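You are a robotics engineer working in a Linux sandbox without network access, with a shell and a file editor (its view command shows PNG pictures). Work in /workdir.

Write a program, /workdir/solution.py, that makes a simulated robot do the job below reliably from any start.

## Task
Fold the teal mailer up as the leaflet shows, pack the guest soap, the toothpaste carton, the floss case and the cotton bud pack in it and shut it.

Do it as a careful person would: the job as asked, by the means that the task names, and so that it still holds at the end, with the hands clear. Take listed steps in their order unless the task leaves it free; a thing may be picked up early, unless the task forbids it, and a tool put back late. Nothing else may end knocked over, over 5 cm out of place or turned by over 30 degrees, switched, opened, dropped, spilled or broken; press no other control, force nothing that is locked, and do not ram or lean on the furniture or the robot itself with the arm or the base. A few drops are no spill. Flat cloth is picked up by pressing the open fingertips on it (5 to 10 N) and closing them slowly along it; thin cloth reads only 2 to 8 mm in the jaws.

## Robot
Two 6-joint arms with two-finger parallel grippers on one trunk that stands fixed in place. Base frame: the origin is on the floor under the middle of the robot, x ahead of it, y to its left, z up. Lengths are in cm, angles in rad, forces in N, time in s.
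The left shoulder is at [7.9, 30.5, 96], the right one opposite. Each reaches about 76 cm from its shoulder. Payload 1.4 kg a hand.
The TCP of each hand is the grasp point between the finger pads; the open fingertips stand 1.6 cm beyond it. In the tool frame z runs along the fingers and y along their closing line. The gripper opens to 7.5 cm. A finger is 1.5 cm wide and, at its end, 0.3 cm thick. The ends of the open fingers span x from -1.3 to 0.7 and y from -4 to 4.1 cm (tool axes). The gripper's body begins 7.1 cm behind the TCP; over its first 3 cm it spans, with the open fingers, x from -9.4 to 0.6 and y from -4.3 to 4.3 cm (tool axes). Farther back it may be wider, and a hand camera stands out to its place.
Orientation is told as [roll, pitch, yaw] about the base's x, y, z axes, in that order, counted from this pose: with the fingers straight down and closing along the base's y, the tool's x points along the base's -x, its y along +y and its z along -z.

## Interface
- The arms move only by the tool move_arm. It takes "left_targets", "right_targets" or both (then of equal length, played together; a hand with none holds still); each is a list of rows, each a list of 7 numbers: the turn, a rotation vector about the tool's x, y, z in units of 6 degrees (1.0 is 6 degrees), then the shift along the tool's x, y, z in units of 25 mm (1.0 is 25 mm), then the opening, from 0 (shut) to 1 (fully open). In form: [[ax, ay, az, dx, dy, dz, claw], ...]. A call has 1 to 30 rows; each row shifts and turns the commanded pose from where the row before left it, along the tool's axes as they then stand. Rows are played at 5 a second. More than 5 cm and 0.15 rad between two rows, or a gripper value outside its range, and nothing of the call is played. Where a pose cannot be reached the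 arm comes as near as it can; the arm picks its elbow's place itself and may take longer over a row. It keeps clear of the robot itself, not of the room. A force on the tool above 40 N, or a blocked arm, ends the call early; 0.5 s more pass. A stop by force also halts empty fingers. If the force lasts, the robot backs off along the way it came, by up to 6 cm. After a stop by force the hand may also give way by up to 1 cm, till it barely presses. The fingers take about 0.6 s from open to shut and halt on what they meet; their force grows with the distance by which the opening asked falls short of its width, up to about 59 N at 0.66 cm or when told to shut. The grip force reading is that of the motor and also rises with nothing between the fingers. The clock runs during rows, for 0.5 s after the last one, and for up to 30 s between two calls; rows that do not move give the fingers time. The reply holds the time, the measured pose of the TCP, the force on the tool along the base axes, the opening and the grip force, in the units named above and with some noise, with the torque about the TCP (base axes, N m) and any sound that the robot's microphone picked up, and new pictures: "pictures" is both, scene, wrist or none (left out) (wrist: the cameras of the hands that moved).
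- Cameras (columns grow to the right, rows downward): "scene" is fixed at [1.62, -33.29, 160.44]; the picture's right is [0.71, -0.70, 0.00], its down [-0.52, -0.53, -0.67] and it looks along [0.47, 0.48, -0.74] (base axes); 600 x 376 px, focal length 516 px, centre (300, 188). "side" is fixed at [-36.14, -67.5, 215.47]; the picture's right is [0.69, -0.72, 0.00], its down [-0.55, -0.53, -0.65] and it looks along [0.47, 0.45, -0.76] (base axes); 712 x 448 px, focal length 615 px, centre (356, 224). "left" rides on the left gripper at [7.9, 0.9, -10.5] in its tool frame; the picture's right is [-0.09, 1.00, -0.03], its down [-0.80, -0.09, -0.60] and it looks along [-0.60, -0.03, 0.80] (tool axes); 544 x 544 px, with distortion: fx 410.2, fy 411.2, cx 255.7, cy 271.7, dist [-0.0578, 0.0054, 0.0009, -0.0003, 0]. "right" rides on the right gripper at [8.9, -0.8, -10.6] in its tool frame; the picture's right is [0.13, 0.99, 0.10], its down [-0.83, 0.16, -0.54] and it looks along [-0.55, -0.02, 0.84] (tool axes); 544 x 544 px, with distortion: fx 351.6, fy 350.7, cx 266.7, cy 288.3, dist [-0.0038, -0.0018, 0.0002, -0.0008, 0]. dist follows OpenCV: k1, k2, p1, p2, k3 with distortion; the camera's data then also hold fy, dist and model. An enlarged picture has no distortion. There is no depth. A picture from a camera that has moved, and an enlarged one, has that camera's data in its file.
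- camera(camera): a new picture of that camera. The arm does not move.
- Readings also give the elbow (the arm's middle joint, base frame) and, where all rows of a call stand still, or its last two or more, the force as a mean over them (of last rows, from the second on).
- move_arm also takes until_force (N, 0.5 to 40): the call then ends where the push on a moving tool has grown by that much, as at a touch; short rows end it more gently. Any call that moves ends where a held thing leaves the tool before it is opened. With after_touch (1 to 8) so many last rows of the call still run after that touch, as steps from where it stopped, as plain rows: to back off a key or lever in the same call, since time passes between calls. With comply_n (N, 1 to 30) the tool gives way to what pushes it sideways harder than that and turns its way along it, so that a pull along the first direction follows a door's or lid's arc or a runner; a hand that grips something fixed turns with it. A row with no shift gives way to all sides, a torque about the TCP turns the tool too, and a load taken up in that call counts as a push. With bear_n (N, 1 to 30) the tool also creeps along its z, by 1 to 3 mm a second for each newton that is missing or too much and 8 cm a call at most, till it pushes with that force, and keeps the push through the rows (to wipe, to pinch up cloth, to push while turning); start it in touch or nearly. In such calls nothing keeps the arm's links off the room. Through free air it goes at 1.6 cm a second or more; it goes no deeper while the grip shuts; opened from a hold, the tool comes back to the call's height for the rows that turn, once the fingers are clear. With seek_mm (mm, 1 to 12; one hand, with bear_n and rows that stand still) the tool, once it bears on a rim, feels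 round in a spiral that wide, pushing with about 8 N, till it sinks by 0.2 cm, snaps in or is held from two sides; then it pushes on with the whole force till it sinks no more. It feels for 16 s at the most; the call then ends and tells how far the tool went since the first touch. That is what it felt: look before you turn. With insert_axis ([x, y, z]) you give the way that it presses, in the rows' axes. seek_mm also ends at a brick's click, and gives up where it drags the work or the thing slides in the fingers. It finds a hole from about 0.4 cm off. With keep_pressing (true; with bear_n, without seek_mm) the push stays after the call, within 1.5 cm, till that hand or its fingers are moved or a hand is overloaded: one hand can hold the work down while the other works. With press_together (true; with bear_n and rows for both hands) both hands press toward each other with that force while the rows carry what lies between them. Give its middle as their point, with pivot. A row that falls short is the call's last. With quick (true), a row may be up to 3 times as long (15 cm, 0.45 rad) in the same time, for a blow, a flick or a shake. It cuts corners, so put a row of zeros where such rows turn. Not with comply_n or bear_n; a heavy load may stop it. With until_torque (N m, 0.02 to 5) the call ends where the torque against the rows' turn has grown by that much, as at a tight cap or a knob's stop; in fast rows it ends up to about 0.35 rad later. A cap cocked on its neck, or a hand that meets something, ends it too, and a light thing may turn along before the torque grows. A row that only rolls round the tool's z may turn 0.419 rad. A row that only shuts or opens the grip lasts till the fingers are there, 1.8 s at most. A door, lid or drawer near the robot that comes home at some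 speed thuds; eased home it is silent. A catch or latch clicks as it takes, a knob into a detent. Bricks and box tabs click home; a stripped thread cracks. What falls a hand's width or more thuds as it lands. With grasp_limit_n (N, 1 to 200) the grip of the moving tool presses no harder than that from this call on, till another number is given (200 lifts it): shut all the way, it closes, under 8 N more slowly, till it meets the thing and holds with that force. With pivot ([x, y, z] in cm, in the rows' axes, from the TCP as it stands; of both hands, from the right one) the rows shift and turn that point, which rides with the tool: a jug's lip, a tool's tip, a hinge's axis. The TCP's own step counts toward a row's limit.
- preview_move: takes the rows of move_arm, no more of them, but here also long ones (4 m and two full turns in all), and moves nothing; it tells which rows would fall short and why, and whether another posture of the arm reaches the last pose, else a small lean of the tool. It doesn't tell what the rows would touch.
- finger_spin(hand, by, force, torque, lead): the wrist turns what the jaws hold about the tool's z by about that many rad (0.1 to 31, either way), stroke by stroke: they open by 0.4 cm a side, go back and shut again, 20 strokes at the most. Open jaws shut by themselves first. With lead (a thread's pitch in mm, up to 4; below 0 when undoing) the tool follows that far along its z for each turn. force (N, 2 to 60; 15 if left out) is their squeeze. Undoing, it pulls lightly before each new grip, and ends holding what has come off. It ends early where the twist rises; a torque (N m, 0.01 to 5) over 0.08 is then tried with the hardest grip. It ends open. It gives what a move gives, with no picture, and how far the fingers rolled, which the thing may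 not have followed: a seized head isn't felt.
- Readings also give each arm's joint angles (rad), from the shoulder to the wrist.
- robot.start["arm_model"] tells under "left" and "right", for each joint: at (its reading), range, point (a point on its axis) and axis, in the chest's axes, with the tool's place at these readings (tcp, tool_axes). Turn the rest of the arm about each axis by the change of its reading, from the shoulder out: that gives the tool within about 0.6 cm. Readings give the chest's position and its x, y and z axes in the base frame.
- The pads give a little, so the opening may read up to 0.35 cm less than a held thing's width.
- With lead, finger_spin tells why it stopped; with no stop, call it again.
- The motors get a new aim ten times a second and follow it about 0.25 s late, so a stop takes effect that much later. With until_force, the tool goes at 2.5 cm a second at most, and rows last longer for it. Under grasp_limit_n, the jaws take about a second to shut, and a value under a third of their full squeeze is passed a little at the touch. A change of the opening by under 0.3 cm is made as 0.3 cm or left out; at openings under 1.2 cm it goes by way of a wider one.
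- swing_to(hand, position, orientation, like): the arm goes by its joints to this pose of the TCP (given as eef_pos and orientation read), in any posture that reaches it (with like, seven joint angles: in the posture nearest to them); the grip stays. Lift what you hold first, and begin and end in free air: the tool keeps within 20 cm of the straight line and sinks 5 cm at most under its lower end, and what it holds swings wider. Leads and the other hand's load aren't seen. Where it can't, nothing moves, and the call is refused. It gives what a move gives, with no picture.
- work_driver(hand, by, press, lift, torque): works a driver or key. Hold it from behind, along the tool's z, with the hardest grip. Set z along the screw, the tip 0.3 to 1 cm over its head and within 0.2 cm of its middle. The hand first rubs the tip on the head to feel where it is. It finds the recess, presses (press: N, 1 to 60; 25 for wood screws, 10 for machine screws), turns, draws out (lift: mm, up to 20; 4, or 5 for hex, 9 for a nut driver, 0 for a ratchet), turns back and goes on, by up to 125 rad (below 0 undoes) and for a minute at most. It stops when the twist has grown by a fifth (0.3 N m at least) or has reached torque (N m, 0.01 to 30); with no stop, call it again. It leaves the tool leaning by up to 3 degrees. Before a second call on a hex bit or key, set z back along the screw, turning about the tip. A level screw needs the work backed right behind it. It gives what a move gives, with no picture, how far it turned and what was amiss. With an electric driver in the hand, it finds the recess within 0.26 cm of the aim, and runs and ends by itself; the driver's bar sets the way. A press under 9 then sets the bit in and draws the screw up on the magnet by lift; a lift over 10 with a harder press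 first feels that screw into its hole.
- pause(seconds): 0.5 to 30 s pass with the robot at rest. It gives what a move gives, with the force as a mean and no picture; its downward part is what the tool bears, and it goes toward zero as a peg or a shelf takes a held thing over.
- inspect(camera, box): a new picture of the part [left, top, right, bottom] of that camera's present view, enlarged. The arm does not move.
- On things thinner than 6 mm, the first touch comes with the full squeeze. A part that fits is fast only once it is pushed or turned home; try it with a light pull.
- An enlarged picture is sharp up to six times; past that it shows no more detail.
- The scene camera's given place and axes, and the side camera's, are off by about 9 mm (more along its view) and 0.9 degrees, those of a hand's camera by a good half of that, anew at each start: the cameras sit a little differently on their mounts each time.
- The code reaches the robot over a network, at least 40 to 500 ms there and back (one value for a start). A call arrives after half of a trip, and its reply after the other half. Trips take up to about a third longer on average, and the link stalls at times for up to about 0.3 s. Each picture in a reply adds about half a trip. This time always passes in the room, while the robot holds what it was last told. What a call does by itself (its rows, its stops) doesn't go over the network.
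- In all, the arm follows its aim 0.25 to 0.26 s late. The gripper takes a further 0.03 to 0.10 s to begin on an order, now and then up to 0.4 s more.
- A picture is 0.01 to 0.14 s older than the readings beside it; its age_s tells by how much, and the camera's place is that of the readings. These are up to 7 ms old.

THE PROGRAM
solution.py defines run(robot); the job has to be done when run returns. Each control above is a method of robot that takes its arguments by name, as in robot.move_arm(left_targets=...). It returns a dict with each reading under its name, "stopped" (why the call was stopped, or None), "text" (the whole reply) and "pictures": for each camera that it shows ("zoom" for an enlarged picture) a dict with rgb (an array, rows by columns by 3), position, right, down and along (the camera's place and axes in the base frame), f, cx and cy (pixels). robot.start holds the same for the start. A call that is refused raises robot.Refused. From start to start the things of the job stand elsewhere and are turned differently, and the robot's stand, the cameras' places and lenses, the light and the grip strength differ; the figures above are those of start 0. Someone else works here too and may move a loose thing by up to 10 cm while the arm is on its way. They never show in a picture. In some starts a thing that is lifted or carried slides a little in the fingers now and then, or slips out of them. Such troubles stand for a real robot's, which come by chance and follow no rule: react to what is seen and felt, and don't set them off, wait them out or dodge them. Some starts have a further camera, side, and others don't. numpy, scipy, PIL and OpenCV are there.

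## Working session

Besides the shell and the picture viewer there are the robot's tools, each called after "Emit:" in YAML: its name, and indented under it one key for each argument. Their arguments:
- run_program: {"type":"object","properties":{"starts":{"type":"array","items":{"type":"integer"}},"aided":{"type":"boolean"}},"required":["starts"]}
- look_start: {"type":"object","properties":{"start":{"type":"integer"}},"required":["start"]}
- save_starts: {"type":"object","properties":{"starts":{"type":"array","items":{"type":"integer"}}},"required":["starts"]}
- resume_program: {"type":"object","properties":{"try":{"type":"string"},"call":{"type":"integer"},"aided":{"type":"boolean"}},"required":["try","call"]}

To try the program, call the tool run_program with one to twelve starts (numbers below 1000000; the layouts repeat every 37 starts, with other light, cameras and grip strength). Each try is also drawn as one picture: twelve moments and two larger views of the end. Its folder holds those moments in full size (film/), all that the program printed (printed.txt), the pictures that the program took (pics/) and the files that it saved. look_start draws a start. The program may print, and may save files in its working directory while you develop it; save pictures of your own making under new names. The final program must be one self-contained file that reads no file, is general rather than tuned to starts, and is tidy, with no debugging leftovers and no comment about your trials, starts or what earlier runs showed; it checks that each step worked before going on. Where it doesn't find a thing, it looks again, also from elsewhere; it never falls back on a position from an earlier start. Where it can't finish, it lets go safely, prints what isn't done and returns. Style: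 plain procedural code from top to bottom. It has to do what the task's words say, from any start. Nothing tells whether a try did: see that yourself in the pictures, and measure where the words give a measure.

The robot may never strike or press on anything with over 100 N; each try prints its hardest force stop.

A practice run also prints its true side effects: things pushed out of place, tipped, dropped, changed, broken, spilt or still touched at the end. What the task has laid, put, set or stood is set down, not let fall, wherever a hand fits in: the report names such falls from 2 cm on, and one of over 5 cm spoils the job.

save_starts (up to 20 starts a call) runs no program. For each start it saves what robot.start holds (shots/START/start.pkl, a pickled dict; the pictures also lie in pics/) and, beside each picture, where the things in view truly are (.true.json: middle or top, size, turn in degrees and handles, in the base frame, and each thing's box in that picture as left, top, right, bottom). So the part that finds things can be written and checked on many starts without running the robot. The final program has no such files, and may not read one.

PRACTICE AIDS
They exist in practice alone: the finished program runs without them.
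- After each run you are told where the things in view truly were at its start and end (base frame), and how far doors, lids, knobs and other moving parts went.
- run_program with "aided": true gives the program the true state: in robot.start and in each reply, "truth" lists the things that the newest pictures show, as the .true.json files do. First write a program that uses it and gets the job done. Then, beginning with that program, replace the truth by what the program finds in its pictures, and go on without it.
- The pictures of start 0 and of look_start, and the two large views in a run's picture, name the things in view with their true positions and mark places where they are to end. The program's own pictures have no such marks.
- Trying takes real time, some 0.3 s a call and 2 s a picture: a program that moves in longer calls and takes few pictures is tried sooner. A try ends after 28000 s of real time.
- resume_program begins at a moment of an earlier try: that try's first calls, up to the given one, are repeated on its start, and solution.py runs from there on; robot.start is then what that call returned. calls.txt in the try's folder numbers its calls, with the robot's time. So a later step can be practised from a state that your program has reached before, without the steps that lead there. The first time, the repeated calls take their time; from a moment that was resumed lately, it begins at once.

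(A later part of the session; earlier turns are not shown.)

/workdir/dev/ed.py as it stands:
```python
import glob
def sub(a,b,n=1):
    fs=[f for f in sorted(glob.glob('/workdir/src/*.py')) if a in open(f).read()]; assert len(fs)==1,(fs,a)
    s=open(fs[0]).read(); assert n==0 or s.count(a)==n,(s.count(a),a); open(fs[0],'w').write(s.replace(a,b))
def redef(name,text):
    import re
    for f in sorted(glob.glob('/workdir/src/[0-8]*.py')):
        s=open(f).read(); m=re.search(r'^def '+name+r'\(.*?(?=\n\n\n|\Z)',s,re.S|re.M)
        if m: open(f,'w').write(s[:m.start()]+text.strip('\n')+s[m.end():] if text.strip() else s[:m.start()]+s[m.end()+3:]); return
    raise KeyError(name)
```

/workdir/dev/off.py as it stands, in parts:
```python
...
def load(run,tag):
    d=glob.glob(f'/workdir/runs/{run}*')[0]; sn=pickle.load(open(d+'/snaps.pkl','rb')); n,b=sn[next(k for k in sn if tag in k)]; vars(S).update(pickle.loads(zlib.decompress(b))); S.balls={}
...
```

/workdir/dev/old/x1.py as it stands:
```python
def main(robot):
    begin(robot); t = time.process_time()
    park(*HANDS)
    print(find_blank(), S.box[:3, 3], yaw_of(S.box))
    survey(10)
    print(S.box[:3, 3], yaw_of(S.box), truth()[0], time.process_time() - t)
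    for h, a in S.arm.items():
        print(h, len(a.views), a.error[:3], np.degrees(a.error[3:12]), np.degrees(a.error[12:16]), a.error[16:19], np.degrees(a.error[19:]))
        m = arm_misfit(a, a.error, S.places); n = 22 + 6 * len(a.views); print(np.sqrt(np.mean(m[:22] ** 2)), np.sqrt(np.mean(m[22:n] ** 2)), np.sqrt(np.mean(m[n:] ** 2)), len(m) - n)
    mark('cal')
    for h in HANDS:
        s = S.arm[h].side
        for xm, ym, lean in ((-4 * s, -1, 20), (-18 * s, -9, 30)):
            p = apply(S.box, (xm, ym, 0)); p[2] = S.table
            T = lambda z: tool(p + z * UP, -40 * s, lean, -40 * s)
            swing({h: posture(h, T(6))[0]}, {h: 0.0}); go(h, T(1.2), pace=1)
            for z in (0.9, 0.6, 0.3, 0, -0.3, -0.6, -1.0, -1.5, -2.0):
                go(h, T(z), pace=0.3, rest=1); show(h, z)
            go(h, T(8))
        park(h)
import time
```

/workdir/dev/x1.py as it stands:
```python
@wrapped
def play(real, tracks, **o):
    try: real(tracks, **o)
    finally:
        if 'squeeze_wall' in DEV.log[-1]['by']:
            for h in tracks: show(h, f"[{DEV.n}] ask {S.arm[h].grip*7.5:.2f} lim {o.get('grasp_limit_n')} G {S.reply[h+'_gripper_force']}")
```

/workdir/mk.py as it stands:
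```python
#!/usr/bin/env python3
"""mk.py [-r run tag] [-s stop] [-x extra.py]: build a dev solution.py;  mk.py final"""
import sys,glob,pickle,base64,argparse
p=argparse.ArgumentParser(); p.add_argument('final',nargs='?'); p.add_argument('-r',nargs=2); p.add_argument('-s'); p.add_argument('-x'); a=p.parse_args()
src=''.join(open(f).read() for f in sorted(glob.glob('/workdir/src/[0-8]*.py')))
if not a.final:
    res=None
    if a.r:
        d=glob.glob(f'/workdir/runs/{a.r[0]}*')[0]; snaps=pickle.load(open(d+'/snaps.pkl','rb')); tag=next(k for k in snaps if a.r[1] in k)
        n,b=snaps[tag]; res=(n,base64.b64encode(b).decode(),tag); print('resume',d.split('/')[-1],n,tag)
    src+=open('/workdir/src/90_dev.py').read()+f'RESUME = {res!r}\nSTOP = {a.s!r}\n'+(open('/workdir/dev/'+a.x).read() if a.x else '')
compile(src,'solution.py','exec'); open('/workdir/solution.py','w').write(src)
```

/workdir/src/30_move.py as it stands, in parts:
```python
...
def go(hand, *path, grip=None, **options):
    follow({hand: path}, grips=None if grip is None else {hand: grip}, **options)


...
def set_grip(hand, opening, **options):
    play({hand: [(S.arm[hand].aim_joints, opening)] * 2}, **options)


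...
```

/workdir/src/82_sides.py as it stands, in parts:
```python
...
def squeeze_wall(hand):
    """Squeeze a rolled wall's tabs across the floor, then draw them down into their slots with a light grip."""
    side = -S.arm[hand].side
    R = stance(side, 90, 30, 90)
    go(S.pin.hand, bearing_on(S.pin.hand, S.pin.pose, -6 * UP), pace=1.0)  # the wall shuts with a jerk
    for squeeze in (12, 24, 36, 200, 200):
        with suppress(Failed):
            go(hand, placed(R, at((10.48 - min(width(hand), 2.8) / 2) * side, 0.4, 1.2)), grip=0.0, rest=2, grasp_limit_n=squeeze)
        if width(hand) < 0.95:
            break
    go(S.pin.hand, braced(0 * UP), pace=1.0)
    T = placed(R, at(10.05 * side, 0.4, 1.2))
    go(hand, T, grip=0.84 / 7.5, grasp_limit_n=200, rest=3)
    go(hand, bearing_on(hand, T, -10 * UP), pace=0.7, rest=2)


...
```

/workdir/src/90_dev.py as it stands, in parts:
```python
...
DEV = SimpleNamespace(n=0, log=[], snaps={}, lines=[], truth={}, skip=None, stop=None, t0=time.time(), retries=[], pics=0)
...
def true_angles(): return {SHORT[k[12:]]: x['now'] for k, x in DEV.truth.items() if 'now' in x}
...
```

```bash
cd /workdir && python3 - <<'E'
exec(open('dev/ed.py').read())
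sub('''    go(hand, T, grip=0.84 / 7.5, grasp_limit_n=200, rest=3)
''','''    go(hand, T, grip=1.25 / 7.5, rest=1)
    set_grip(hand, 0.84 / 7.5)
''')
E
./mk.py -r 077_start18 'lock the left side#1' -s 'pack the guest' -x x1.py; cat src/72_handle.py
```

```text
resume 077_start18 395 lock the left side#1
# ---------------------------------------------------------------- handling the things

GENTLE = 8  # N of grip on a light carton


def thing_gap(balls, name):
    """How far the nearest of some balls is from a thing."""
    size = np.array(THINGS[name])
    beside = np.abs(apply(inv(S.things[name]), balls[:, :3]) - size * UP / 2) - size / 2
    return (np.linalg.norm(np.maximum(beside, 0), axis=1) - balls[:, 3]).min()


def opening_for(hand, name, T):
    """The widest useful opening with which a hand can come to a pose over a thing, or None."""
    if not fits(hand, T @ pose(p=(0, 0, -6))) or not fits(hand, shifted(T, 2 * UP)) or not fits(hand, T):
        return None
    q = posture(hand, T)[0]
    for slack in (2.6, 1.8, 1.1):
        opening = (THINGS[name][1] + slack) / 7.5
        balls = arm_balls(hand, q, opening)
        if (not S.latched or gaps(hand, q, opening)[0] > 0.1) and all(thing_gap(balls, n) > 0.1 * slack for n in S.things if n != name):
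            return opening
    return None


def grip_on(name, lean, tilt=0, share=0.0):
    """A tool pose in a thing's frame that takes it across its breadth, by a share of its length behind its middle."""
    length, breadth, _ = THINGS[name]
    place = (-share * length, 0, 0.45 + 0.6 * breadth * abs(math.sin(math.radians(tilt))))
    return placed(turn((1, 0, 0), tilt) @ tool(place, 0, lean, 0)[:3, :3], place)


def face_grip(hand, name, grip):
    """Turn a thing's frame to that of its like sides from which a hand can take it with a grip; tell whether there is one."""
    T, bearing = S.things[name], from_shoulder(hand, S.things[name][:3, 3])[1]
    for angle in sorted(range(0, 360, symmetry(name)), key=lambda a: abs(wrap(yaw_of(T) + a - bearing))):
        if opening_for(hand, name, T @ upright(0, 0, 0, angle) @ grip):
            S.things[name] = T @ upright(0, 0, 0, angle)
            return True
    return False


def symmetry(name):
    return 90 if THINGS[name][0] == THINGS[name][1] else 180


def sight_thing(hand, name):
    """Look at a thing from close by; tell whether it still lies where it was."""
    before, view = S.things[name], take_view(hand)
    hide_behind_walls(view, before[:3, 3])
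    T = spot_thing([view], name, search_area() * np.interp(distances_from(before[:3, 3]), (3, 13, 15), (1, 0.6, 0)))
    if T is None:
        withdraw(hand, 6)
        find_things([name])
        return False
    turned = math.remainder(yaw_of(T) - yaw_of(before), symmetry(name))
    S.things[name] = upright(*T[:3, 3], yaw_of(before) + turned)
    return np.linalg.norm(T[:3, 3] - before[:3, 3]) < 1.0 and abs(turned) < 12


def find_again(name):
    hand = nearest_hands(name)[0]
    park(other(hand))
    set_grip(hand, 1.0, grasp_limit_n=200)
    stand_over(hand, S.things[name][:3, 3], 32)
    sight_thing(hand, name)


def pick(hand, name, grip):
    """Take a thing with a grip; tell whether the hand has it."""
    opening = opening_for(hand, name, S.things[name] @ grip)
    park(other(hand))
    reach(hand, S.things[name] @ grip @ pose(p=(0, 0, -5.5)), opening, 0)
    if not sight_thing(hand, name) or not fits(hand, S.things[name] @ grip):
        return False
    T = S.things[name] @ grip
    go(hand, T @ pose(p=(0, 0, -4)), T, pace=1.0, rest=1)
    settle(hand, T, 0.3, 1)
    set_grip(hand, 0.0, grasp_limit_n=GENTLE)
    if min(abs(width(hand) + 0.1 - size) for size in THINGS[name][1:]) > 0.5:
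        let_go(hand, opening, 7)
        sight_thing(hand, name)
        return False
    seat = inv(where(hand)) @ S.things[name]
    grip = inv(pose(inv(grip)[:3, :3], seat[:3, 3] * (1, 0, 1) + inv(grip)[:3, 3] * (0, 1, 0)))
    S.held = SimpleNamespace(hand=hand, name=name, grip=grip, width=width(hand))
    return True


def still_held():
    return width(S.held.hand) > S.held.width - 0.7


def bring(*poses, pace=1.5):
    """Move the held thing through some poses, and check that it is still in the fingers."""
    go(S.held.hand, *[T @ S.held.grip for T in poses], pace=pace, rest=1)
    if not still_held():
        raise Failed(f"the {S.held.name} has slipped from the fingers")


def within_reach(hand, T):
    """A tool pose, moved toward the middle of the hand's range as far as is needed."""
    radius, bearing = from_shoulder(hand, T[:3, 3])
    return next((P for P in (shifted(T, d * heading(bearing)) for d in np.linspace(0, 30 - radius, 20)) if posture(hand, P)[1] > 0.04), T)


def carry_to(goal):
    """Lift the held thing a little and carry it level to a pose."""
    hand, grip = S.held.hand, S.held.grip
    way = [true_pose(S.arm[hand], q) @ inv(grip) for q in np.linspace(S.arm[hand].aim_joints, posture(hand, goal @ grip)[0], 7)]
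    way = [within_reach(hand, upright(*T[:2, 3], goal[2, 3], yaw_of(T)) @ grip) @ inv(grip) for T in way]
    bring(way[0], pace=1.0)
    bring(*way[1:], pace=2.5)


def note_release():
    T = where(S.held.hand) @ inv(S.held.grip)
    S.things[S.held.name], S.held = upright(*T[:2, 3], S.table, yaw_of(T)), None


def release(slack):
    hand, opening = S.held.hand, (S.held.width + 0.1 + slack) / 7.5
    note_release()
    set_grip(hand, opening)
    withdraw(hand, 7)


def lay_down(goal, height=3.5):
    carry_to(shifted(goal, height * UP))
    bring(shifted(goal, -0.1 * UP), pace=0.8)
    release(2.0)


def put_back():
    """Lay a thing that is still in the fingers where it was taken from."""
    try:
        if S.held:
            set_grip(S.held.hand, 0.0)
            if still_held():
                lay_down(S.things[S.held.name], 9 if S.latched else 3.5)
    finally:
        if S.held:
            note_release()


def drag(hand, name, shift, hooked=False):
    """Slide a thing with the shut fingertips, pressed on it or hooked behind it; tell whether the hand could get there."""
    size, T, way = np.array(THINGS[name]), S.things[name], unit(shift)
    edge = (size / 2 / (np.abs(way @ T[:3, :3]) + 1e-6)).min()
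    height, force = (0.6, way) if hooked else (size[2], 2 * way - 3.5 * UP)
    for behind in (edge + 2.4, edge + 1.4) if hooked else (edge - 0.8, 0, -0.6):
        place = T[:3, 3] - behind * way + height * UP
        radius, bearing = from_shoulder(hand, place)
        for facing in (0, 90, -90):
            path = [tool(p, bearing + facing, np.interp(radius, (40, 68), (0, 50)), bearing) for p in (place, place + shift)]
            if all(fits(hand, P, 0.0, (0 if S.latched else -9, 3, -9, -99, 1.2)) for P in path + [shifted(path[0], 2.5 * UP)]):
                reach(hand, shifted(path[0], 2.5 * UP), 0.0, 3)
                go(hand, bearing_on(hand, path[0], force * UP), bearing_on(hand, path[1], force), pace=0.6, rest=1)
                go(hand, shifted(path[1], 2.5 * UP - hooked * way), pace=1)
                withdraw(hand, 5)
                unpin()
                S.things[name] = shifted(T, shift)
                find_again(name)
                return True
    return False


def draw_nearer(hand, name):
    """Slide a thing that cannot be gripped toward a hand's side of the table."""
    T = S.things[name]
    goal = unit((44, 33 * S.arm[hand].side, S.table) - T[:3, 3])
    square, lengthwise = (max((heading(yaw_of(T) + a) for a in angles), key=goal.dot) for angles in ((0, 90, 180, 270), (-30, 0, 30, 150, 180, 210)))
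    park(other(hand))
    if not drag(hand, name, 8 * square, hooked=True) and not drag(hand, name, 7 * lengthwise):
        raise Failed(f"the {name} is out of reach")


def nearest_hands(name):
    return sorted(HANDS, key=lambda hand: from_shoulder(hand, S.things[name][:3, 3])[0])


def free_spot(hand, name, grip):
    """A pose beside the working area at which a hand can lay a thing down."""
    side = S.arm[hand].side
    taken = footprints(panel_hulls(S.box) + [corners_of(n, T, 1.5) for n, T in S.things.items() if n != name])
    room, spots = depth_within(S.top & ~taken), []
    for x in range(32, 58, 2):
        for y in range(41, 58, 2):
            T = upright(x, y * side, S.table, 0)
            clear = on_map(room, np.vstack([corners_of(name, T), T[:3, 3]])).min()
            spots.append((min(clear, 3.5) - 0.04 * y - 0.02 * abs(x - 43), T))
    for _, T in sorted(spots, key=lambda s: -s[0])[:25]:
        if on_map(room, corners_of(name, T)).min() > 1 and fits(hand, T @ grip) and fits(hand, shifted(T, 4 * UP) @ grip):
            return T
    return None


def set_aside(name):
    """Lay a thing down beside the working area, where it is easy to take again."""
    for tilt in (0, 9, -9):
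        for hand in nearest_hands(name):
            for grip in [grip_on(name, lean, tilt, share) for share in (0, 0.22) for lean in (20, 0, 35, 47, -20)]:
                goal = free_spot(hand, name, grip) if face_grip(hand, name, grip) else None
                if goal is not None:
                    if pick(hand, name, grip):
                        lay_down(goal)
                        sight_thing(hand, name)
                    return
    draw_nearer(nearest_hands(name)[0], name)


def is_aside(name):
    return np.abs(corners_of(name, S.things[name])[:, 1]).min() > 37.5


# ---------------------------------------------------------------- pushing the flat blank into place

WORK_X = 41.0  # how far ahead of the robot the mailer's floor is worked on
BLANK_MIDDLE = 5j  # its centre of friction; places on the table are complex numbers here
FRICTION_RADIUS = 15.0


def blank_pushes():
    """Pushes square to the blank's edge: their place and way, and the shift and turn that they give, in thirds."""
    place, out = BLANK[:, 0] + 1j * BLANK[:, 1], BLANK_OUT[:, 0] + 1j * BLANK_OUT[:, 1]
    beside = (place[None] - place[:, None]) / out[:, None]
    straight = np.all([(np.abs(beside - side) < 0.35).any(1) for side in (1.2j, -1.2j)], 0) & (np.abs(beside - 1.6).min(1) > 1.2)
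    k, length = (grid.ravel() for grid in np.meshgrid(np.flatnonzero(straight)[::3], (1.5, 3, 5, 8, 12, 17, 23)))
    lever = (np.conj(place[k] - BLANK_MIDDLE) * -out[k]).imag + 1e-6
    pivot = BLANK_MIDDLE - 1j * out[k] * FRICTION_RADIUS ** 2 / lever
    turns = np.exp(1j * np.outer(np.sign(lever) * length / np.abs(place[k] - pivot), np.linspace(0, 1, 4)))
    return SimpleNamespace(place=place[k], way=-out[k], turns=turns, shifts=pivot[:, None] * (1 - turns))


PUSHES = blank_pushes()


def misplacement(origin, turned):
    """How far a blank is from lying across the robot, either way round; 0 if near enough."""
    way = np.sign(turned.real)
    miss = origin - WORK_X + 7j * way
    return np.hypot(np.maximum(np.abs(miss.real) - 0.7, 0), np.maximum(np.abs(miss.imag) - 1.5, 0)) + 20 * np.maximum(np.abs(np.angle(way * turned)) - 0.04, 0)


def blank_place():
    return np.array([S.box[0, 3] + 1j * S.box[1, 3]]), np.array([S.box[0, 0] + 1j * S.box[1, 0]])


def plan_pushes():
    """The pushes with which good series of pushes begin, the best first."""
    def at_places(image, z):
        return on_map(image, np.stack([z.real, z.imag], -1))

    things = footprints([corners_of(name, T) for name, T in S.things.items()])
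    room, standing = depth_within((S.top | (MAP_X < 56)) & (MAP_X > 13) & ~things), depth_within(S.top & ~things & (MAP_X > 29) & (MAP_X < 67))
    rim = (BLANK[:, 0] + 1j * BLANK[:, 1])[::5]
    origin, turned = blank_place()
    need, first, best = min(1.5, at_places(room, origin + turned * rim).min()), None, {}
    for depth in range(5):
        origins, turns = origin[:, None, None] + turned[:, None, None] * PUSHES.shifts, turned[:, None, None] * PUSHES.turns
        finger = origins + turns * (PUSHES.place - PUSHES.way)[:, None]
        cost = misplacement(origins[..., -1], turns[..., -1]) + 999 * (at_places(standing, finger).min(-1) < 2)
        i, k = np.unravel_index(np.argsort(cost, None)[:2500], cost.shape)
        good = (at_places(room, origins[i, k, :, None] + turns[i, k, :, None] * rim).min((1, 2)) >= need) & (cost[i, k] < 999)
        i, k = i[good][:150], k[good][:150]
        origin, turned, first = origins[i, k, -1], turns[i, k, -1], k if first is None else first[i]
        for push, total in zip(first, cost[i, k] + 1.5 * depth):
            best[push] = min(best.get(push, np.inf), total)
    now = blank_place()
    return sorted(best, key=lambda k: best[k] + 0.15 * misplacement(now[0] + now[1] * PUSHES.shifts[k, -1], now[1] * PUSHES.turns[k, -1])[0])


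def wedging(hand, T, way):
    """How much of the table's drag on sliding fingertips turns into pressing them down."""
    dragged, borne = (apply(bearing_on(hand, T, force), TIP)[2] - apply(T, TIP)[2] for force in ((way.real, way.imag, 0), UP))
    return dragged / borne


def push_blank():
    """Give the blank one push at its edge, with the shut fingertips sliding on the table."""
    origin, turned = blank_place()
    plans = plan_pushes()
    for k, limit in [(k, 0.25) for k in plans[:40]] + [(k, 0.45) for k in plans]:
        origins, turns = origin + turned * PUSHES.shifts[k], turned * PUSHES.turns[k]
        ways, places = turns * PUSHES.way[k], origins + turns * (PUSHES.place[k] - 0.25 * PUSHES.way[k])
        ways, places = np.r_[ways[0], ways], np.r_[places[0] - 1.3 * ways[0], places]
        places = np.c_[places.real, places.imag, np.full(5, S.table)]
        for hand in sorted(HANDS, key=lambda h: from_shoulder(h, places[2])[0]):
            quarter = 90 * np.sign(wrap(from_shoulder(hand, places[2])[1] - np.angle(ways[2], deg=True)))
            path = [tool(place, np.angle(way, deg=True) + quarter, np.interp(radius, (42, 68), (0, 47)), bearing)
                    for place, way in zip(places, ways) for radius, bearing in [from_shoulder(hand, place)]]
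            if all(fits(hand, T, 0.0) and fits(hand, shifted(T, 4 * UP), 0.0) and wedging(hand, T, way) < limit for T, way in zip(path, ways)):
                reach(hand, shifted(path[0], UP), 0.0, 3)
                go(hand, bearing_on(hand, path[0], -2.5 * UP),
                   *[bearing_on(hand, T, (1.5 * way.real, 1.5 * way.imag, -2.5)) for T, way in zip(path[1:], ways[1:])], pace=0.8, rest=1)
                go(hand, shifted(where(hand), (-0.7 * ways[-1].real, -0.7 * ways[-1].imag, 0.5)), shifted(where(hand), 4 * UP), pace=1.2)
                S.box = upright(origins[-1].real, origins[-1].imag, S.box[2, 3], np.angle(turns[-1], deg=True))
                look(moved=7, by=[hand])
                park(hand)
                return
    raise Failed("the flat mailer cannot be pushed into place")
```

Emit:
resume_program:
  try: "077_start18"
  call: 395
  aided: true

```text
start 18: the program ran to its end; ended at 1021 s after 124 calls; force stops 0; side effects: kit box is still touched; picture: runs/079_start18/film.png
truly, at the start (base frame, cm): teal mailer middle [43.5, 0.5, 74.0], turned 145.0 degrees; guest soap middle [24.3, -39.2, 74.9], turned -38.0 degrees; teal mailer inside top [43.3, 0.2, 74.2], turned 145.0 degrees; toothpaste carton middle [40.9, 20.9, 74.9], turned -6.0 degrees; floss case middle [33.1, -50.1, 74.7], turned -22.0 degrees; cotton bud pack middle [54.2, 30.3, 74.8], turned -28.0 degrees; teal mailer right wall top middle [29.8, 10.1, 74.0], turned to 0.0 degrees (shut 90.0, open 0.0); teal mailer right inner wall middle [27.1, 12.1, 74.0], turned to 0.0 degrees (shut 90.0, open 0.0); teal mailer right outer wall middle [32.6, 8.2, 74.0], turned to -0.0 degrees (shut 90.0, open 0.0); teal mailer right front ear middle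 [38.3, 15.0, 74.0], turned to -0.0 degrees (shut 90.0, open 0.0); teal mailer right back ear middle [28.2, 0.5, 74.0], turned to 0.0 degrees (shut 90.0, open 0.0); teal mailer tuck flap middle [28.5, -20.9, 74.0], turned to -0.0 degrees (shut 90.0, open 0.0); teal mailer lid middle [33.4, -14.0, 74.0], turned to -0.0 degrees (shut 90.0, open 0.0); teal mailer front wall middle [48.7, 7.8, 74.0], turned to 0.0 degrees (shut 90.0, open 0.0); teal mailer right lid wing middle [23.9, -7.5, 74.0], turned to 0.0 degrees (shut 90.0, open 0.0); teal mailer back wall middle [38.4, -6.8, 74.0], turned to -0.0 degrees (shut 90.0, open 0.0)
truly, at the end (base frame, cm): teal mailer middle [40.8, -0.2, 74.0], turned -90.0 degrees; guest soap middle [41.6, -40.9, 74.9], turned 0.0 degrees; teal mailer inside top [41.2, -0.2, 74.2], turned -90.0 degrees; toothpaste carton middle [41.1, 40.4, 74.9], turned 0.0 degrees; floss case middle [33.1, -50.1, 74.7], turned -22.0 degrees; cotton bud pack middle [55.2, 40.2, 74.8], turned -1.0 degrees; teal mailer right wall top middle [40.8, -10.2, 80.1], turned to 91.2 degrees (shut 90.0, open 0.0); teal mailer left inner wall middle [40.7, 9.4, 77.1], turned to 85.6 degrees (shut 90.0, open 0.0); teal mailer left outer wall middle [40.7, 10.1, 77.1], turned to 89.6 degrees (shut 90.0, open 0.0); teal mailer left front ear middle [37.4, 9.8, 77.0], turned to 89.5 degrees (shut 90.0, open 0.0); teal mailer left back ear middle [44.1, 9.8, 77.0], turned to 89.5 degrees (shut 90.0, open 0.0); teal mailer left wall top middle [40.7, 9.8, 80.1], turned to 93.7 degrees (shut 90.0, open 0.0); teal mailer right inner wall middle [40.8, -9.9, 77.1], turned to 88.1 degrees (shut 90.0, open 0.0); teal mailer right outer wall middle [40.8, -10.6, 77.1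], turned to 89.5 degrees (shut 90.0, open 0.0); teal mailer front wall middle [34.8, -0.2, 77.0], turned to 89.4 degrees (shut 90.0, open 0.0); teal mailer right front ear middle [37.5, -10.2, 77.0], turned to 89.5 degrees (shut 90.0, open 0.0)
truly, parts that move: teal mailer right wall top turns from 90 (shut) to 0 (open) degrees: 0 at the start, -0.6 to 99.1 on the way, 91.2 at the end; teal mailer right inner wall turns from 90 (shut) to 0 (open) degrees: 0 at the start, 0 to 110 on the way, 88.1 at the end; teal mailer right outer wall turns from 90 (shut) to 0 (open) degrees: -0 at the start, -0 to 90.4 on the way, 89.5 at the end; teal mailer right front ear turns from 90 (shut) to 0 (open) degrees: -0 at the start, -0 to 90.1 on the way, 89.5 at the end; teal mailer right back ear turns from 90 (shut) to 0 (open) degrees: 0 at the start, 0 to 92.1 on the way, 90 at the end; teal mailer tuck flap turns from 90 (shut) to 0 (open) degrees: -0 at the start, -0 to 67.5 on the way, 67.5 at the end; teal mailer lid turns from 90 (shut) to 0 (open) degrees: -0 at the start, -18.1 to -0 on the way, -18.1 at the end; teal mailer front wall turns from 90 (shut) to 0 (open) degrees: 0 at the start, 0 to 92.3 on the way, 89.4 at the end
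calls 519 pics 19 real 380 retries []
```

```bash
cd /workdir && cut -c1-200 runs/079_start18/log.txt | grep -v "G 3[4-9]\.. [lr] tip \[ *-*5" | head -80
```

```text
   look[396-398] siscle q0.58 at 41.4,0.2,-90 moved -0.1,-0.0,-0 err 0.1,0.1,0 
== lock the left side#1: call 398 t=808.6
   look[406-408] siscle q0.56 at 41.7,0.1,-90 moved 0.1,0.2,-0 err 0.3,-0.1,0 back=84/85
   look[416-418] lescsi q0.56 at 41.5,0.0,-90 moved 0.1,-0.1,0 err 0.1,-0.0,0 front=87/88 RfrontE=83/88
   [425] ask 0.00 lim 12 G 7.6 l tip [-9.29  0.61  1.84] lag [-0.21  0.21  0.64] F [-1.71 -1.19  3.3 ] w 2.73
   [426] ask 0.00 lim 24 G 20.4 l tip [-9.4   0.63  1.83] lag [-0.28  0.24  0.63] F [-2.62 -3.39  5.3 ] w 2.16
   [427] ask 0.00 lim 36 G 29.0 l tip [-9.87  0.75  1.84] lag [-0.47  0.35  0.64] F [-1.41 -1.29  5.6 ] w 0.88
   [429] ask 1.25 lim None G 0.1 l tip [-9.95  0.62  1.54] lag [0.1  0.22 0.34] F [-0.1 -0.2 -0.7] w 1.28
   [430] ask 0.84 lim None G 7.9 l tip [-10.08   0.63   1.5 ] lag [-0.03  0.23  0.3 ] F [-0.51 -1.1   3.1 ] w 0.9
   [431] ask 0.84 lim None G 8.8 l tip [-10.12   0.43   1.26] lag [2.02 3.85 2.98] F [0.  0.5 7.4] w 0.92
   [433] ask 0.00 lim 12 G 8.6 l tip [-10.05   0.58   1.41] lag [-0.03  0.18  0.21] F [ 0.09 -0.9   2.1 ] w 0.92
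   [435] ask 1.25 lim None G 0.1 l tip [-10.     0.62   1.42] lag [0.05 0.22 0.22] F [-0.3  0.2  0.5] w 1.21
   [436] ask 0.84 lim None G 32.3 l tip [-10.11   0.62   1.41] lag [-0.06  0.22  0.21] F [-1.    0.01  2.2 ] w 0.88
   [437] ask 0.84 lim None G 32.4 l tip [-10.09   0.44   1.25] lag [2.04 3.85 2.97] F [-0.41 -2.3  10.6 ] w 0.88
   [439] ask 0.00 lim 12 G 31.8 l tip [-10.09   0.62   1.41] lag [-0.05  0.22  0.21] F [-0.31 -2.4   3.9 ] w 0.88
   [441] ask 1.25 lim None G 0.0 l tip [-10.06   0.61   1.41] lag [-0.01  0.21  0.21] F [-0.5  0.1  0.1] w 1.28
   [442] ask 0.84 lim None G 27.7 l tip [-10.04   0.56   1.39] lag [0.01 0.16 0.19] F [-0.11 -0.9   1.  ] w 0.88
   [443] ask 0.84 lim None G 27.2 l tip [-10.1    0.41   1.27] lag [2.03 3.83 2.99] F [ 0.2 -0.   9. ] w 0.88
   look[447-450] lescsi q0.51 at 41.7,-0.2,-90 moved 0.2,0.1,-0 err 0.2,-0.0,-0 RfrontE=84/88 Louter=90 Lrim=83 Linner=104/100
  ~~ 453 click, click
== lift the right side#1: call 455 t=908.4
   look[462-463] sisc q0.56 at 41.8,-0.4,-90 moved 0.2,0.1,-0 err 0.2,-0.2,-0 Lrim=90/94 Linner=90/86
   prise 48
   look[481-483] scrisi q0.53 at 41.8,-0.4,-90 moved 0.0,-0.1,-0 err 0.2,-0.3,-0 Lrim=90/94 Linner=90/86
== lock the right side#1: call 483 t=952.6
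   [489] ask 0.00 lim None G 40.3 l tip [-5.23  0.04  0.66] lag [1.99 2.72 2.63] F [-0.79 -2.11  8.4 ] w 0.0
   [490] ask 0.00 lim 12 G 8.7 r tip [9.17 0.75 1.86] lag [0.1  0.34 0.66] F [ 1.81 -1.49  4.3 ] w 2.68
   [491] ask 0.00 lim 24 G 20.1 r tip [9.2  0.72 1.87] lag [0.07 0.31 0.66] F [ 2.42 -2.78  8.  ] w 2.4
   [492] ask 0.00 lim 36 G 29.5 r tip [9.68 0.8  1.92] lag [0.41 0.39 0.72] F [ 1.41 -0.99  5.8 ] w 0.88
   [494] ask 1.25 lim None G 0.2 r tip [9.97 0.67 1.57] lag [-0.07  0.26  0.37] F [-0.6 -0.2 -0.1] w 1.28
   [495] ask 0.84 lim None G 8.4 r tip [9.95 0.66 1.55] lag [-0.09  0.25  0.34] F [-0.3  0.1  2.8] w 0.9
   [496] ask 0.84 lim None G 9.3 r tip [9.98 0.55 1.36] lag [-1.73  3.68  3.04] F [-1.   -0.51  8.1 ] w 0.92
   [498] ask 0.00 lim 12 G 9.4 r tip [9.96 0.7  1.49] lag [-0.05  0.29  0.28] F [-2.11  0.89  0.4 ] w 0.92
   [500] ask 1.25 lim None G 0.0 r tip [9.99 0.67 1.46] lag [-0.05  0.26  0.26] F [ 0.3 -0.6 -0.8] w 1.21
   [501] ask 0.84 lim None G 31.3 r tip [9.97 0.68 1.46] lag [-0.07  0.27  0.25] F [-1.   -0.31  0.3 ] w 0.88
   [502] ask 0.84 lim None G 30.9 r tip [9.98 0.54 1.35] lag [-1.73  3.67  3.03] F [-0.59 -1.1   7.8 ] w 0.88
   [504] ask 0.00 lim 12 G 31.0 r tip [9.95 0.67 1.44] lag [-0.08  0.26  0.23] F [-0.39 -1.    3.6 ] w 0.88
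   [505] ask 0.00 lim None G 40.1 l tip [-5.41 -0.19  0.47] lag [4.56 6.13 5.07] F [-0.4 -0.5 16.4] w 0.0
   [506] ask 1.25 lim None G 0.2 r tip [9.95 0.68 1.44] lag [-0.09  0.27  0.23] F [-0.4 -0.2  0.3] w 1.28
  ~~ 507 click, click
   [507] ask 0.84 lim None G 27.8 r tip [9.94 0.69 1.42] lag [-0.1   0.28  0.22] F [-0.6  0.2 -0.2] w 0.88
   [508] ask 0.84 lim None G 28.6 r tip [10.01  0.54  1.34] lag [-1.7   3.67  3.02] F [ 0.2  0.  10.4] w 0.88
   look[512-514] risi q0.40 at 41.9,0.0,-90 moved -0.4,0.1,1 err 0.2,-0.1,0 Router=90 Rrim=61 Rinner=55/99 Lrim=90/94 Linner=90/86
== pack the guest soap#1: call 519 t=1020.8
```

```bash
cd /workdir && cat dev/rs2.py; ls runs | tr '\n' ' ' | tail -c 900; python3 - <<'E'
import glob,pickle,os
for r in sorted(glob.glob('/workdir/runs/07[0-7]_*')):
    if not os.path.exists(r+'/log.pkl'): continue
    L=pickle.load(open(r+'/log.pkl','rb'))
    out=[]
    for i,e in enumerate(L):
        rep=e.get('reply') or e.get('r') or {}
        if i==0 and r.endswith('076_start0'): print(e.keys())
        if 'click' in str(rep.get('heard')):
            out.append((e['by'].split('>')[-4:-2], str(rep.get('heard')).count('click')))
    print(r[14:], out)
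E
```

```text
exec(open('/workdir/dev/off.py').read())
for d in sorted(glob.glob(f'/workdir/runs/{sys.argv[1]}')):
    L=pickle.load(open(d+'/log.pkl','rb')); k=0
    for e in L:
        if 'look' in e and 'outer' in next(iter(e['look']['folded'] or ['']),'') and 'roll_side' in e['by']:
            h=list(e['look']['folded'])[0].split()[0]; DEV.truth=e['look']['truth']; a=true_angles()
            sq=' '.join(f"{x['last'][h+'_gripper_width']}/{x['last'][h+'_gripper_force']:.0f}"+'*'*str(x['last'].get('heard')).count('click') for x in L if e['n']-22<x['n']<e['n'] and x['by'].endswith('roll_side>go'))
            print(d[14:17],d.split('start')[1],h[0],*[a.get(n) for n in (h+' outer',h+' rim',h+' inner','front','back')],'|',sq[-44:])
rt12 029_start12 030_start12 031_start12 032_start12 033_start12 034_start12 035_start12 036_start12 037_start12 038_start12 039_start12 040_start12 041_start12 042_start12 043_start12 044_start12 045_start12 046_start12 047_start12 048_start12 049_start12 050_start12 051_start12 052_start12 053_start12 054_start12 055_start12 056_start12 057_start12 058_start12 059_start12 060_start12 061_start12 062_start12 063_start12 064_start12 065_start12 066_start12 067_start12 068_start12 069_start12 070_start12 071_start12 072_start12 073_start12 073_start13 073_start2 073_start7 074_start7 075_start12 076_start0 076_start1 076_start10 076_start11 076_start14 076_start16 076_start3 076_start4 076_start5 076_start6 076_start8 076_start9 077_start10 077_start13 077_start15 077_start17 077_start18 077_start19 077_start2 077_start3 077_start5 077_start6 077_start8 077_start9 078_start18 079_start18 070_start12 []
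071_start12 []
072_start12 [(['fold_up'], 2)]
073_start12 [(['fold_up'], 2), (['fold_up'], 2)]
073_start13 []
073_start2 []
073_start7 [(['fold_up'], 2), (['fold_up'], 2)]
074_start7 []
dict_keys(['n', 'name', 'reply', 'last', 'aim', 'by'])
076_start0 [(['fold_up'], 2), (['fold_up'], 2)]
076_start1 [(['fold_up'], 2), (['fold_up'], 2)]
076_start10 [(['fold_up', 'roll_side'], 2)]
076_start11 [(['fold_up'], 2), (['fold_up'], 2)]
076_start14 [(['fold_up'], 2), (['fold_up'], 2)]
076_start16 [(['fold_up'], 2), (['fold_up'], 2)]
076_start3 []
076_start4 [(['fold_up'], 2), (['fold_up'], 2)]
076_start5 []
076_start6 []
076_start8 [(['fold_up', 'roll_side'], 2), (['fold_up'], 2)]
076_start9 []
077_start10 [(['fold_up', 'roll_side'], 2)]
077_start13 []
077_start15 []
077_start17 [(['fold_up', 'roll_side'], 2), (['fold_up', 'roll_side'], 2)]
077_start18 []
077_start19 [(['fold_up', 'roll_side'], 2), (['fold_up', 'roll_side'], 2)]
077_start2 [(['fold_up', 'roll_side'], 2), (['fold_up', 'roll_side'], 2)]
077_start3 []
077_start5 [(['fold_up', 'roll_side'], 2), (['fold_up', 'roll_side'], 2)]
077_start6 []
077_start8 []
077_start9 [(['fold_up', 'roll_side'], 2), (['fold_up'], 2)]
```

```bash
cd /workdir && cat > dev/rs3.py <<'E'
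exec(open('/workdir/dev/off.py').read())
for d in sorted(glob.glob(f'/workdir/runs/{sys.argv[1]}')):
    L=pickle.load(open(d+'/log.pkl','rb')); k=0
    for e in L:
        if 'look' in e and 'outer' in next(iter(e['look']['folded'] or ['']),'') and 'roll_side' in e['by']:
            h=list(e['look']['folded'])[0].split()[0]; DEV.truth=e['look']['truth']; a=true_angles()
            sq=' '.join(f"{x['last'][h+'_gripper_width']}/{x['last'][h+'_gripper_force']:.0f}"+'*'*str(x['last'].get('heard')).count('click') for x in L if e['n']-30<x['n']<e['n'] and x['name']=='move_arm' and (x['by'].endswith('roll_side>go') or 'squeeze_wall' in x['by']))
            pr=''.join('*' if 'click' in str(x['last'].get('heard')) else '.' for x in L if e['n']<x['n']<e['n']+12 and 'press_rim' in x['by'] and x['name']=='move_arm')
            print(d[14:17],d.split('start')[1],h[0],*[a.get(n) for n in (h+' outer',h+' rim',h+' inner')],'|',sq[-50:],'|',pr)
E
python3 dev/rs3.py '07[2-9]*'
```

```text
072 12 l 89.6 80.8 98.4 | .83/0 3.48/1 2.83/9 1.19/8 0.89/27 0.92/8 0.92/7** | 
072 12 l 89.6 81.6 97.7 | 2/7** 4.46/0 3.59/0 2.11/0 0.89/32 0.89/31 0.89/31 | 
072 12 l 89.6 82.3 97.0 | 89/31 4.43/0 3.56/0 1.65/2 0.89/27 0.89/25 0.89/26 | 
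072 12 l None None 97.0 | 89/26 4.43/0 3.56/0 1.92/1 0.92/27 0.89/27 0.89/26 | 
073 12 l 89.6 93.8 85.6 | 8/1 3.48/1 2.78/12 1.54/12 0.89/28 0.92/7 0.92/8** | .....
073 12 r 89.6 94.9 85.5 | 4/0 3.51/1 2.78/11 2.05/15 0.89/28 0.92/7 0.92/7** | .....
073 7 l 89.5 90.6 88.7 | 78/0 3.46/1 2.76/8 2.33/21 0.91/26 0.91/8 0.94/8** | .....
073 7 r 89.6 93.8 85.6 | 8/0 3.55/1 2.64/10 2.33/20 0.91/27 0.94/7 0.94/8** | .....Traceback (most recent call last):
  File "/workdir/dev/rs3.py", line 3, in <module>
    L=pickle.load(open(d+'/log.pkl','rb')); k=0
                  ~~~~^^^^^^^^^^^^^^^^^^^
FileNotFoundError: [Errno 2] No such file or directory: '/workdir/runs/075_start12/log.pkl'
```

```bash
cd /workdir && python3 dev/rs3.py '07[6-9]*'; ls runs/076_start0; grep -n -A22 "^def roll_side" runs/076_start0/solution.py 2>/dev/null | cut -c1-200
```

```text
076 0 l 89.5 90.6 88.8 | 48/0 3.48/1 2.68/9 2.36/21 0.88/32 0.92/8 0.92/8** | .....
076 0 r 89.6 93.5 85.9 | 4.4/0 3.52/0 1.94/0** 0.88/33 0.86/32 0.86/32 | .....
076 1 l 89.5 93.7 85.6 | 1/1 3.61/1 2.67/10 2.16/18 0.87/31 0.92/8 0.92/8** | .....
076 1 r 89.6 93.7 85.7 | 6/1 3.59/0 2.69/10 1.96/16 0.87/31 0.92/9 0.92/8** | .....
076 10 l 89.5 89.9 89.4 | 4.85/1 3.5/1 2.54/12 2.16/19 0.86/33 0.91/8 0.91/9 | ..*..
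076 11 l 89.5 89.9 89.4 | 5/0 3.44/1 2.69/12 1.96/15 0.87/28 0.92/7 0.92/8** | .....
076 11 r 89.5 90.0 89.3 | 79/0 3.5/1 2.69/11 2.27/20 0.87/27 0.92/7 0.92/7** | .....
076 14 l 89.5 92.9 86.4 | 81/1 3.45/1 2.76/7 2.23/22 0.87/30 0.92/7 0.92/8** | .....
076 14 r 89.5 90.4 88.9 | 4/0 3.45/1 2.67/12 2.35/20 0.92/23 0.92/8 0.92/9** | .....
076 16 l 89.5 93.6 85.7 | 77/0 3.5/1 2.72/10 2.34/21 0.87/29 0.91/8 0.93/8** | .....
076 16 r 89.6 92.5 86.8 | 6/0 3.48/0 2.68/11 2.36/22 0.87/29 0.91/8 0.93/8** | .....
076 4 l 89.5 93.7 85.7 | 4.8/1 3.52/1 2.75/11 2.2/19 0.9/29 0.93/7 0.93/8** | .....
076 4 r 89.5 91.0 88.3 | 8/1 3.55/1 2.65/10 2.33/22 0.93/12 0.93/7 0.93/7** | .....
076 8 l 89.5 90.7 88.6 | 4.67/0 3.5/1 2.7/10 1.79/15 0.87/28 0.91/7 0.91/8 | ..*..
076 8 r 89.6 93.6 85.7 | 71/1 3.57/1 2.74/11 2.2/18 0.87/27 0.91/7 0.91/8** | .....
077 10 l 89.5 93.8 85.6 | 2.74/10 1.73/15 0.86/39 0.86/38 0.86/38 | ..*..
077 17 l 89.5 90.0 89.3 | 2.81/9 1.63/12 0.87/37 0.87/36 0.87/36 | ..*..
077 17 r 89.5 90.7 88.6 | 2.74/11 1.33/10 0.87/39 0.87/40 0.87/39 | ..*..
077 18 l 89.8 69.5 108.8 | 2.73/7 1.65/14 0.86/35 0.86/35 0.86/35 | .....
077 18 r 89.8 69.6 108.8 | 2.62/7 1.28/10 0.86/34 0.86/34 0.86/34 | .....
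077 19 l 89.5 93.8 85.5 | 2.7/10 1.03/10 0.86/34 0.86/35 | ..*..
077 19 r 89.6 94.9 85.5 | 2.73/8 1.59/19 0.89/30 0.92/8 0.92/8 | ..*..
077 2 l 89.5 91.1 88.2 | 2.68/9 1.67/15 0.88/33 0.92/9 0.92/6 | .....
077 2 r 89.5 91.4 87.9 | 2.66/11 1.67/15 0.86/38 0.86/37 0.86/38 | ..*..
077 5 l 89.6 93.8 85.5 | 2.74/8 0.9/27 0.88/27 0.88/27 | ..*..
077 5 r 89.5 89.7 89.6 | 2.65/11 1.79/16 0.87/35 0.87/35 0.87/35 | ..*..
077 9 l 89.5 93.4 85.9 | 2.73/11 1.58/14 0.88/29 0.92/8 0.92/8 | ..*..
077 9 r 89.6 93.1 86.2 | 2.73/9 0.9/21 0.92/6 0.92/7** | .....
078 18 l 89.5 93.0 86.3 | 6/52 0.84/52 0.84/52 0.9/14 0.9/14 0.92/6 0.92/7** | .....
078 18 r 89.5 90.9 88.4 | 4/52 0.84/52 0.84/52 0.9/13 0.9/14 0.92/7 0.92/6** | .....
079 18 l 89.5 93.8 85.5 | /32 0.88/32 0.88/32 0.88/32 1.28/0 0.88/28 0.88/27 | ..*..
079 18 r 89.5 91.2 88.1 | 1 0.88/31 0.88/31 0.88/31 1.28/0 0.88/28** 0.88/29 | .....
calls.txt
film
film.png
log.pkl
log.txt
pics
printed.txt
snaps.pkl
solution.py
1946:def roll_side(hand):
1947-    """Raise a side wall, roll it over the ears and squeeze its tabs across the floor into their slots."""
1948-    side = -S.arm[hand].side
1949-    hold_floor(other(hand))
1950-    for wall in ("back", "front") * 2:
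1951-        if not S.latched and not 85 < S.angles[wall] < 93:
1952-            square_wall(hand, wall)
1953-    radius, angle = side_edge(hand)
1954-    aims, openings = zip(*[rolling(hand, a) for a in span(30, 240, 8)])
1955-    if angle < 30:
1956-        slip_under(hand, hinge_of(hand + " outer", -0.3), stance(side, 90, 48, 180), angle, radius)
1957-    else:
1958-        reach(hand, aims[0], 0.0, 2)
1959-    S.clicks = 0
1960-    go(hand, *aims, grip=openings, pace=0.8, rest=1)
1961-    R = stance(side, 90, 30, 90)
1962-    for squeeze in (12, 24, 36, 200, 200):
1963-        go(hand, placed(R, at((10.48 - min(width(hand), 2.8) / 2) * side, 0.4, 1.2)), grip=0.0, rest=2, grasp_limit_n=squeeze)
1964-        if width(hand) < 1.1:
1965-            break
1966-    T = placed(R, at(10.05 * side, 0.4, 1.2))
1967-    go(hand, T, grasp_limit_n=5, rest=1)
1968-    go(hand, bearing_on(hand, T, -8 * UP), pace=0.7, rest=2)
```

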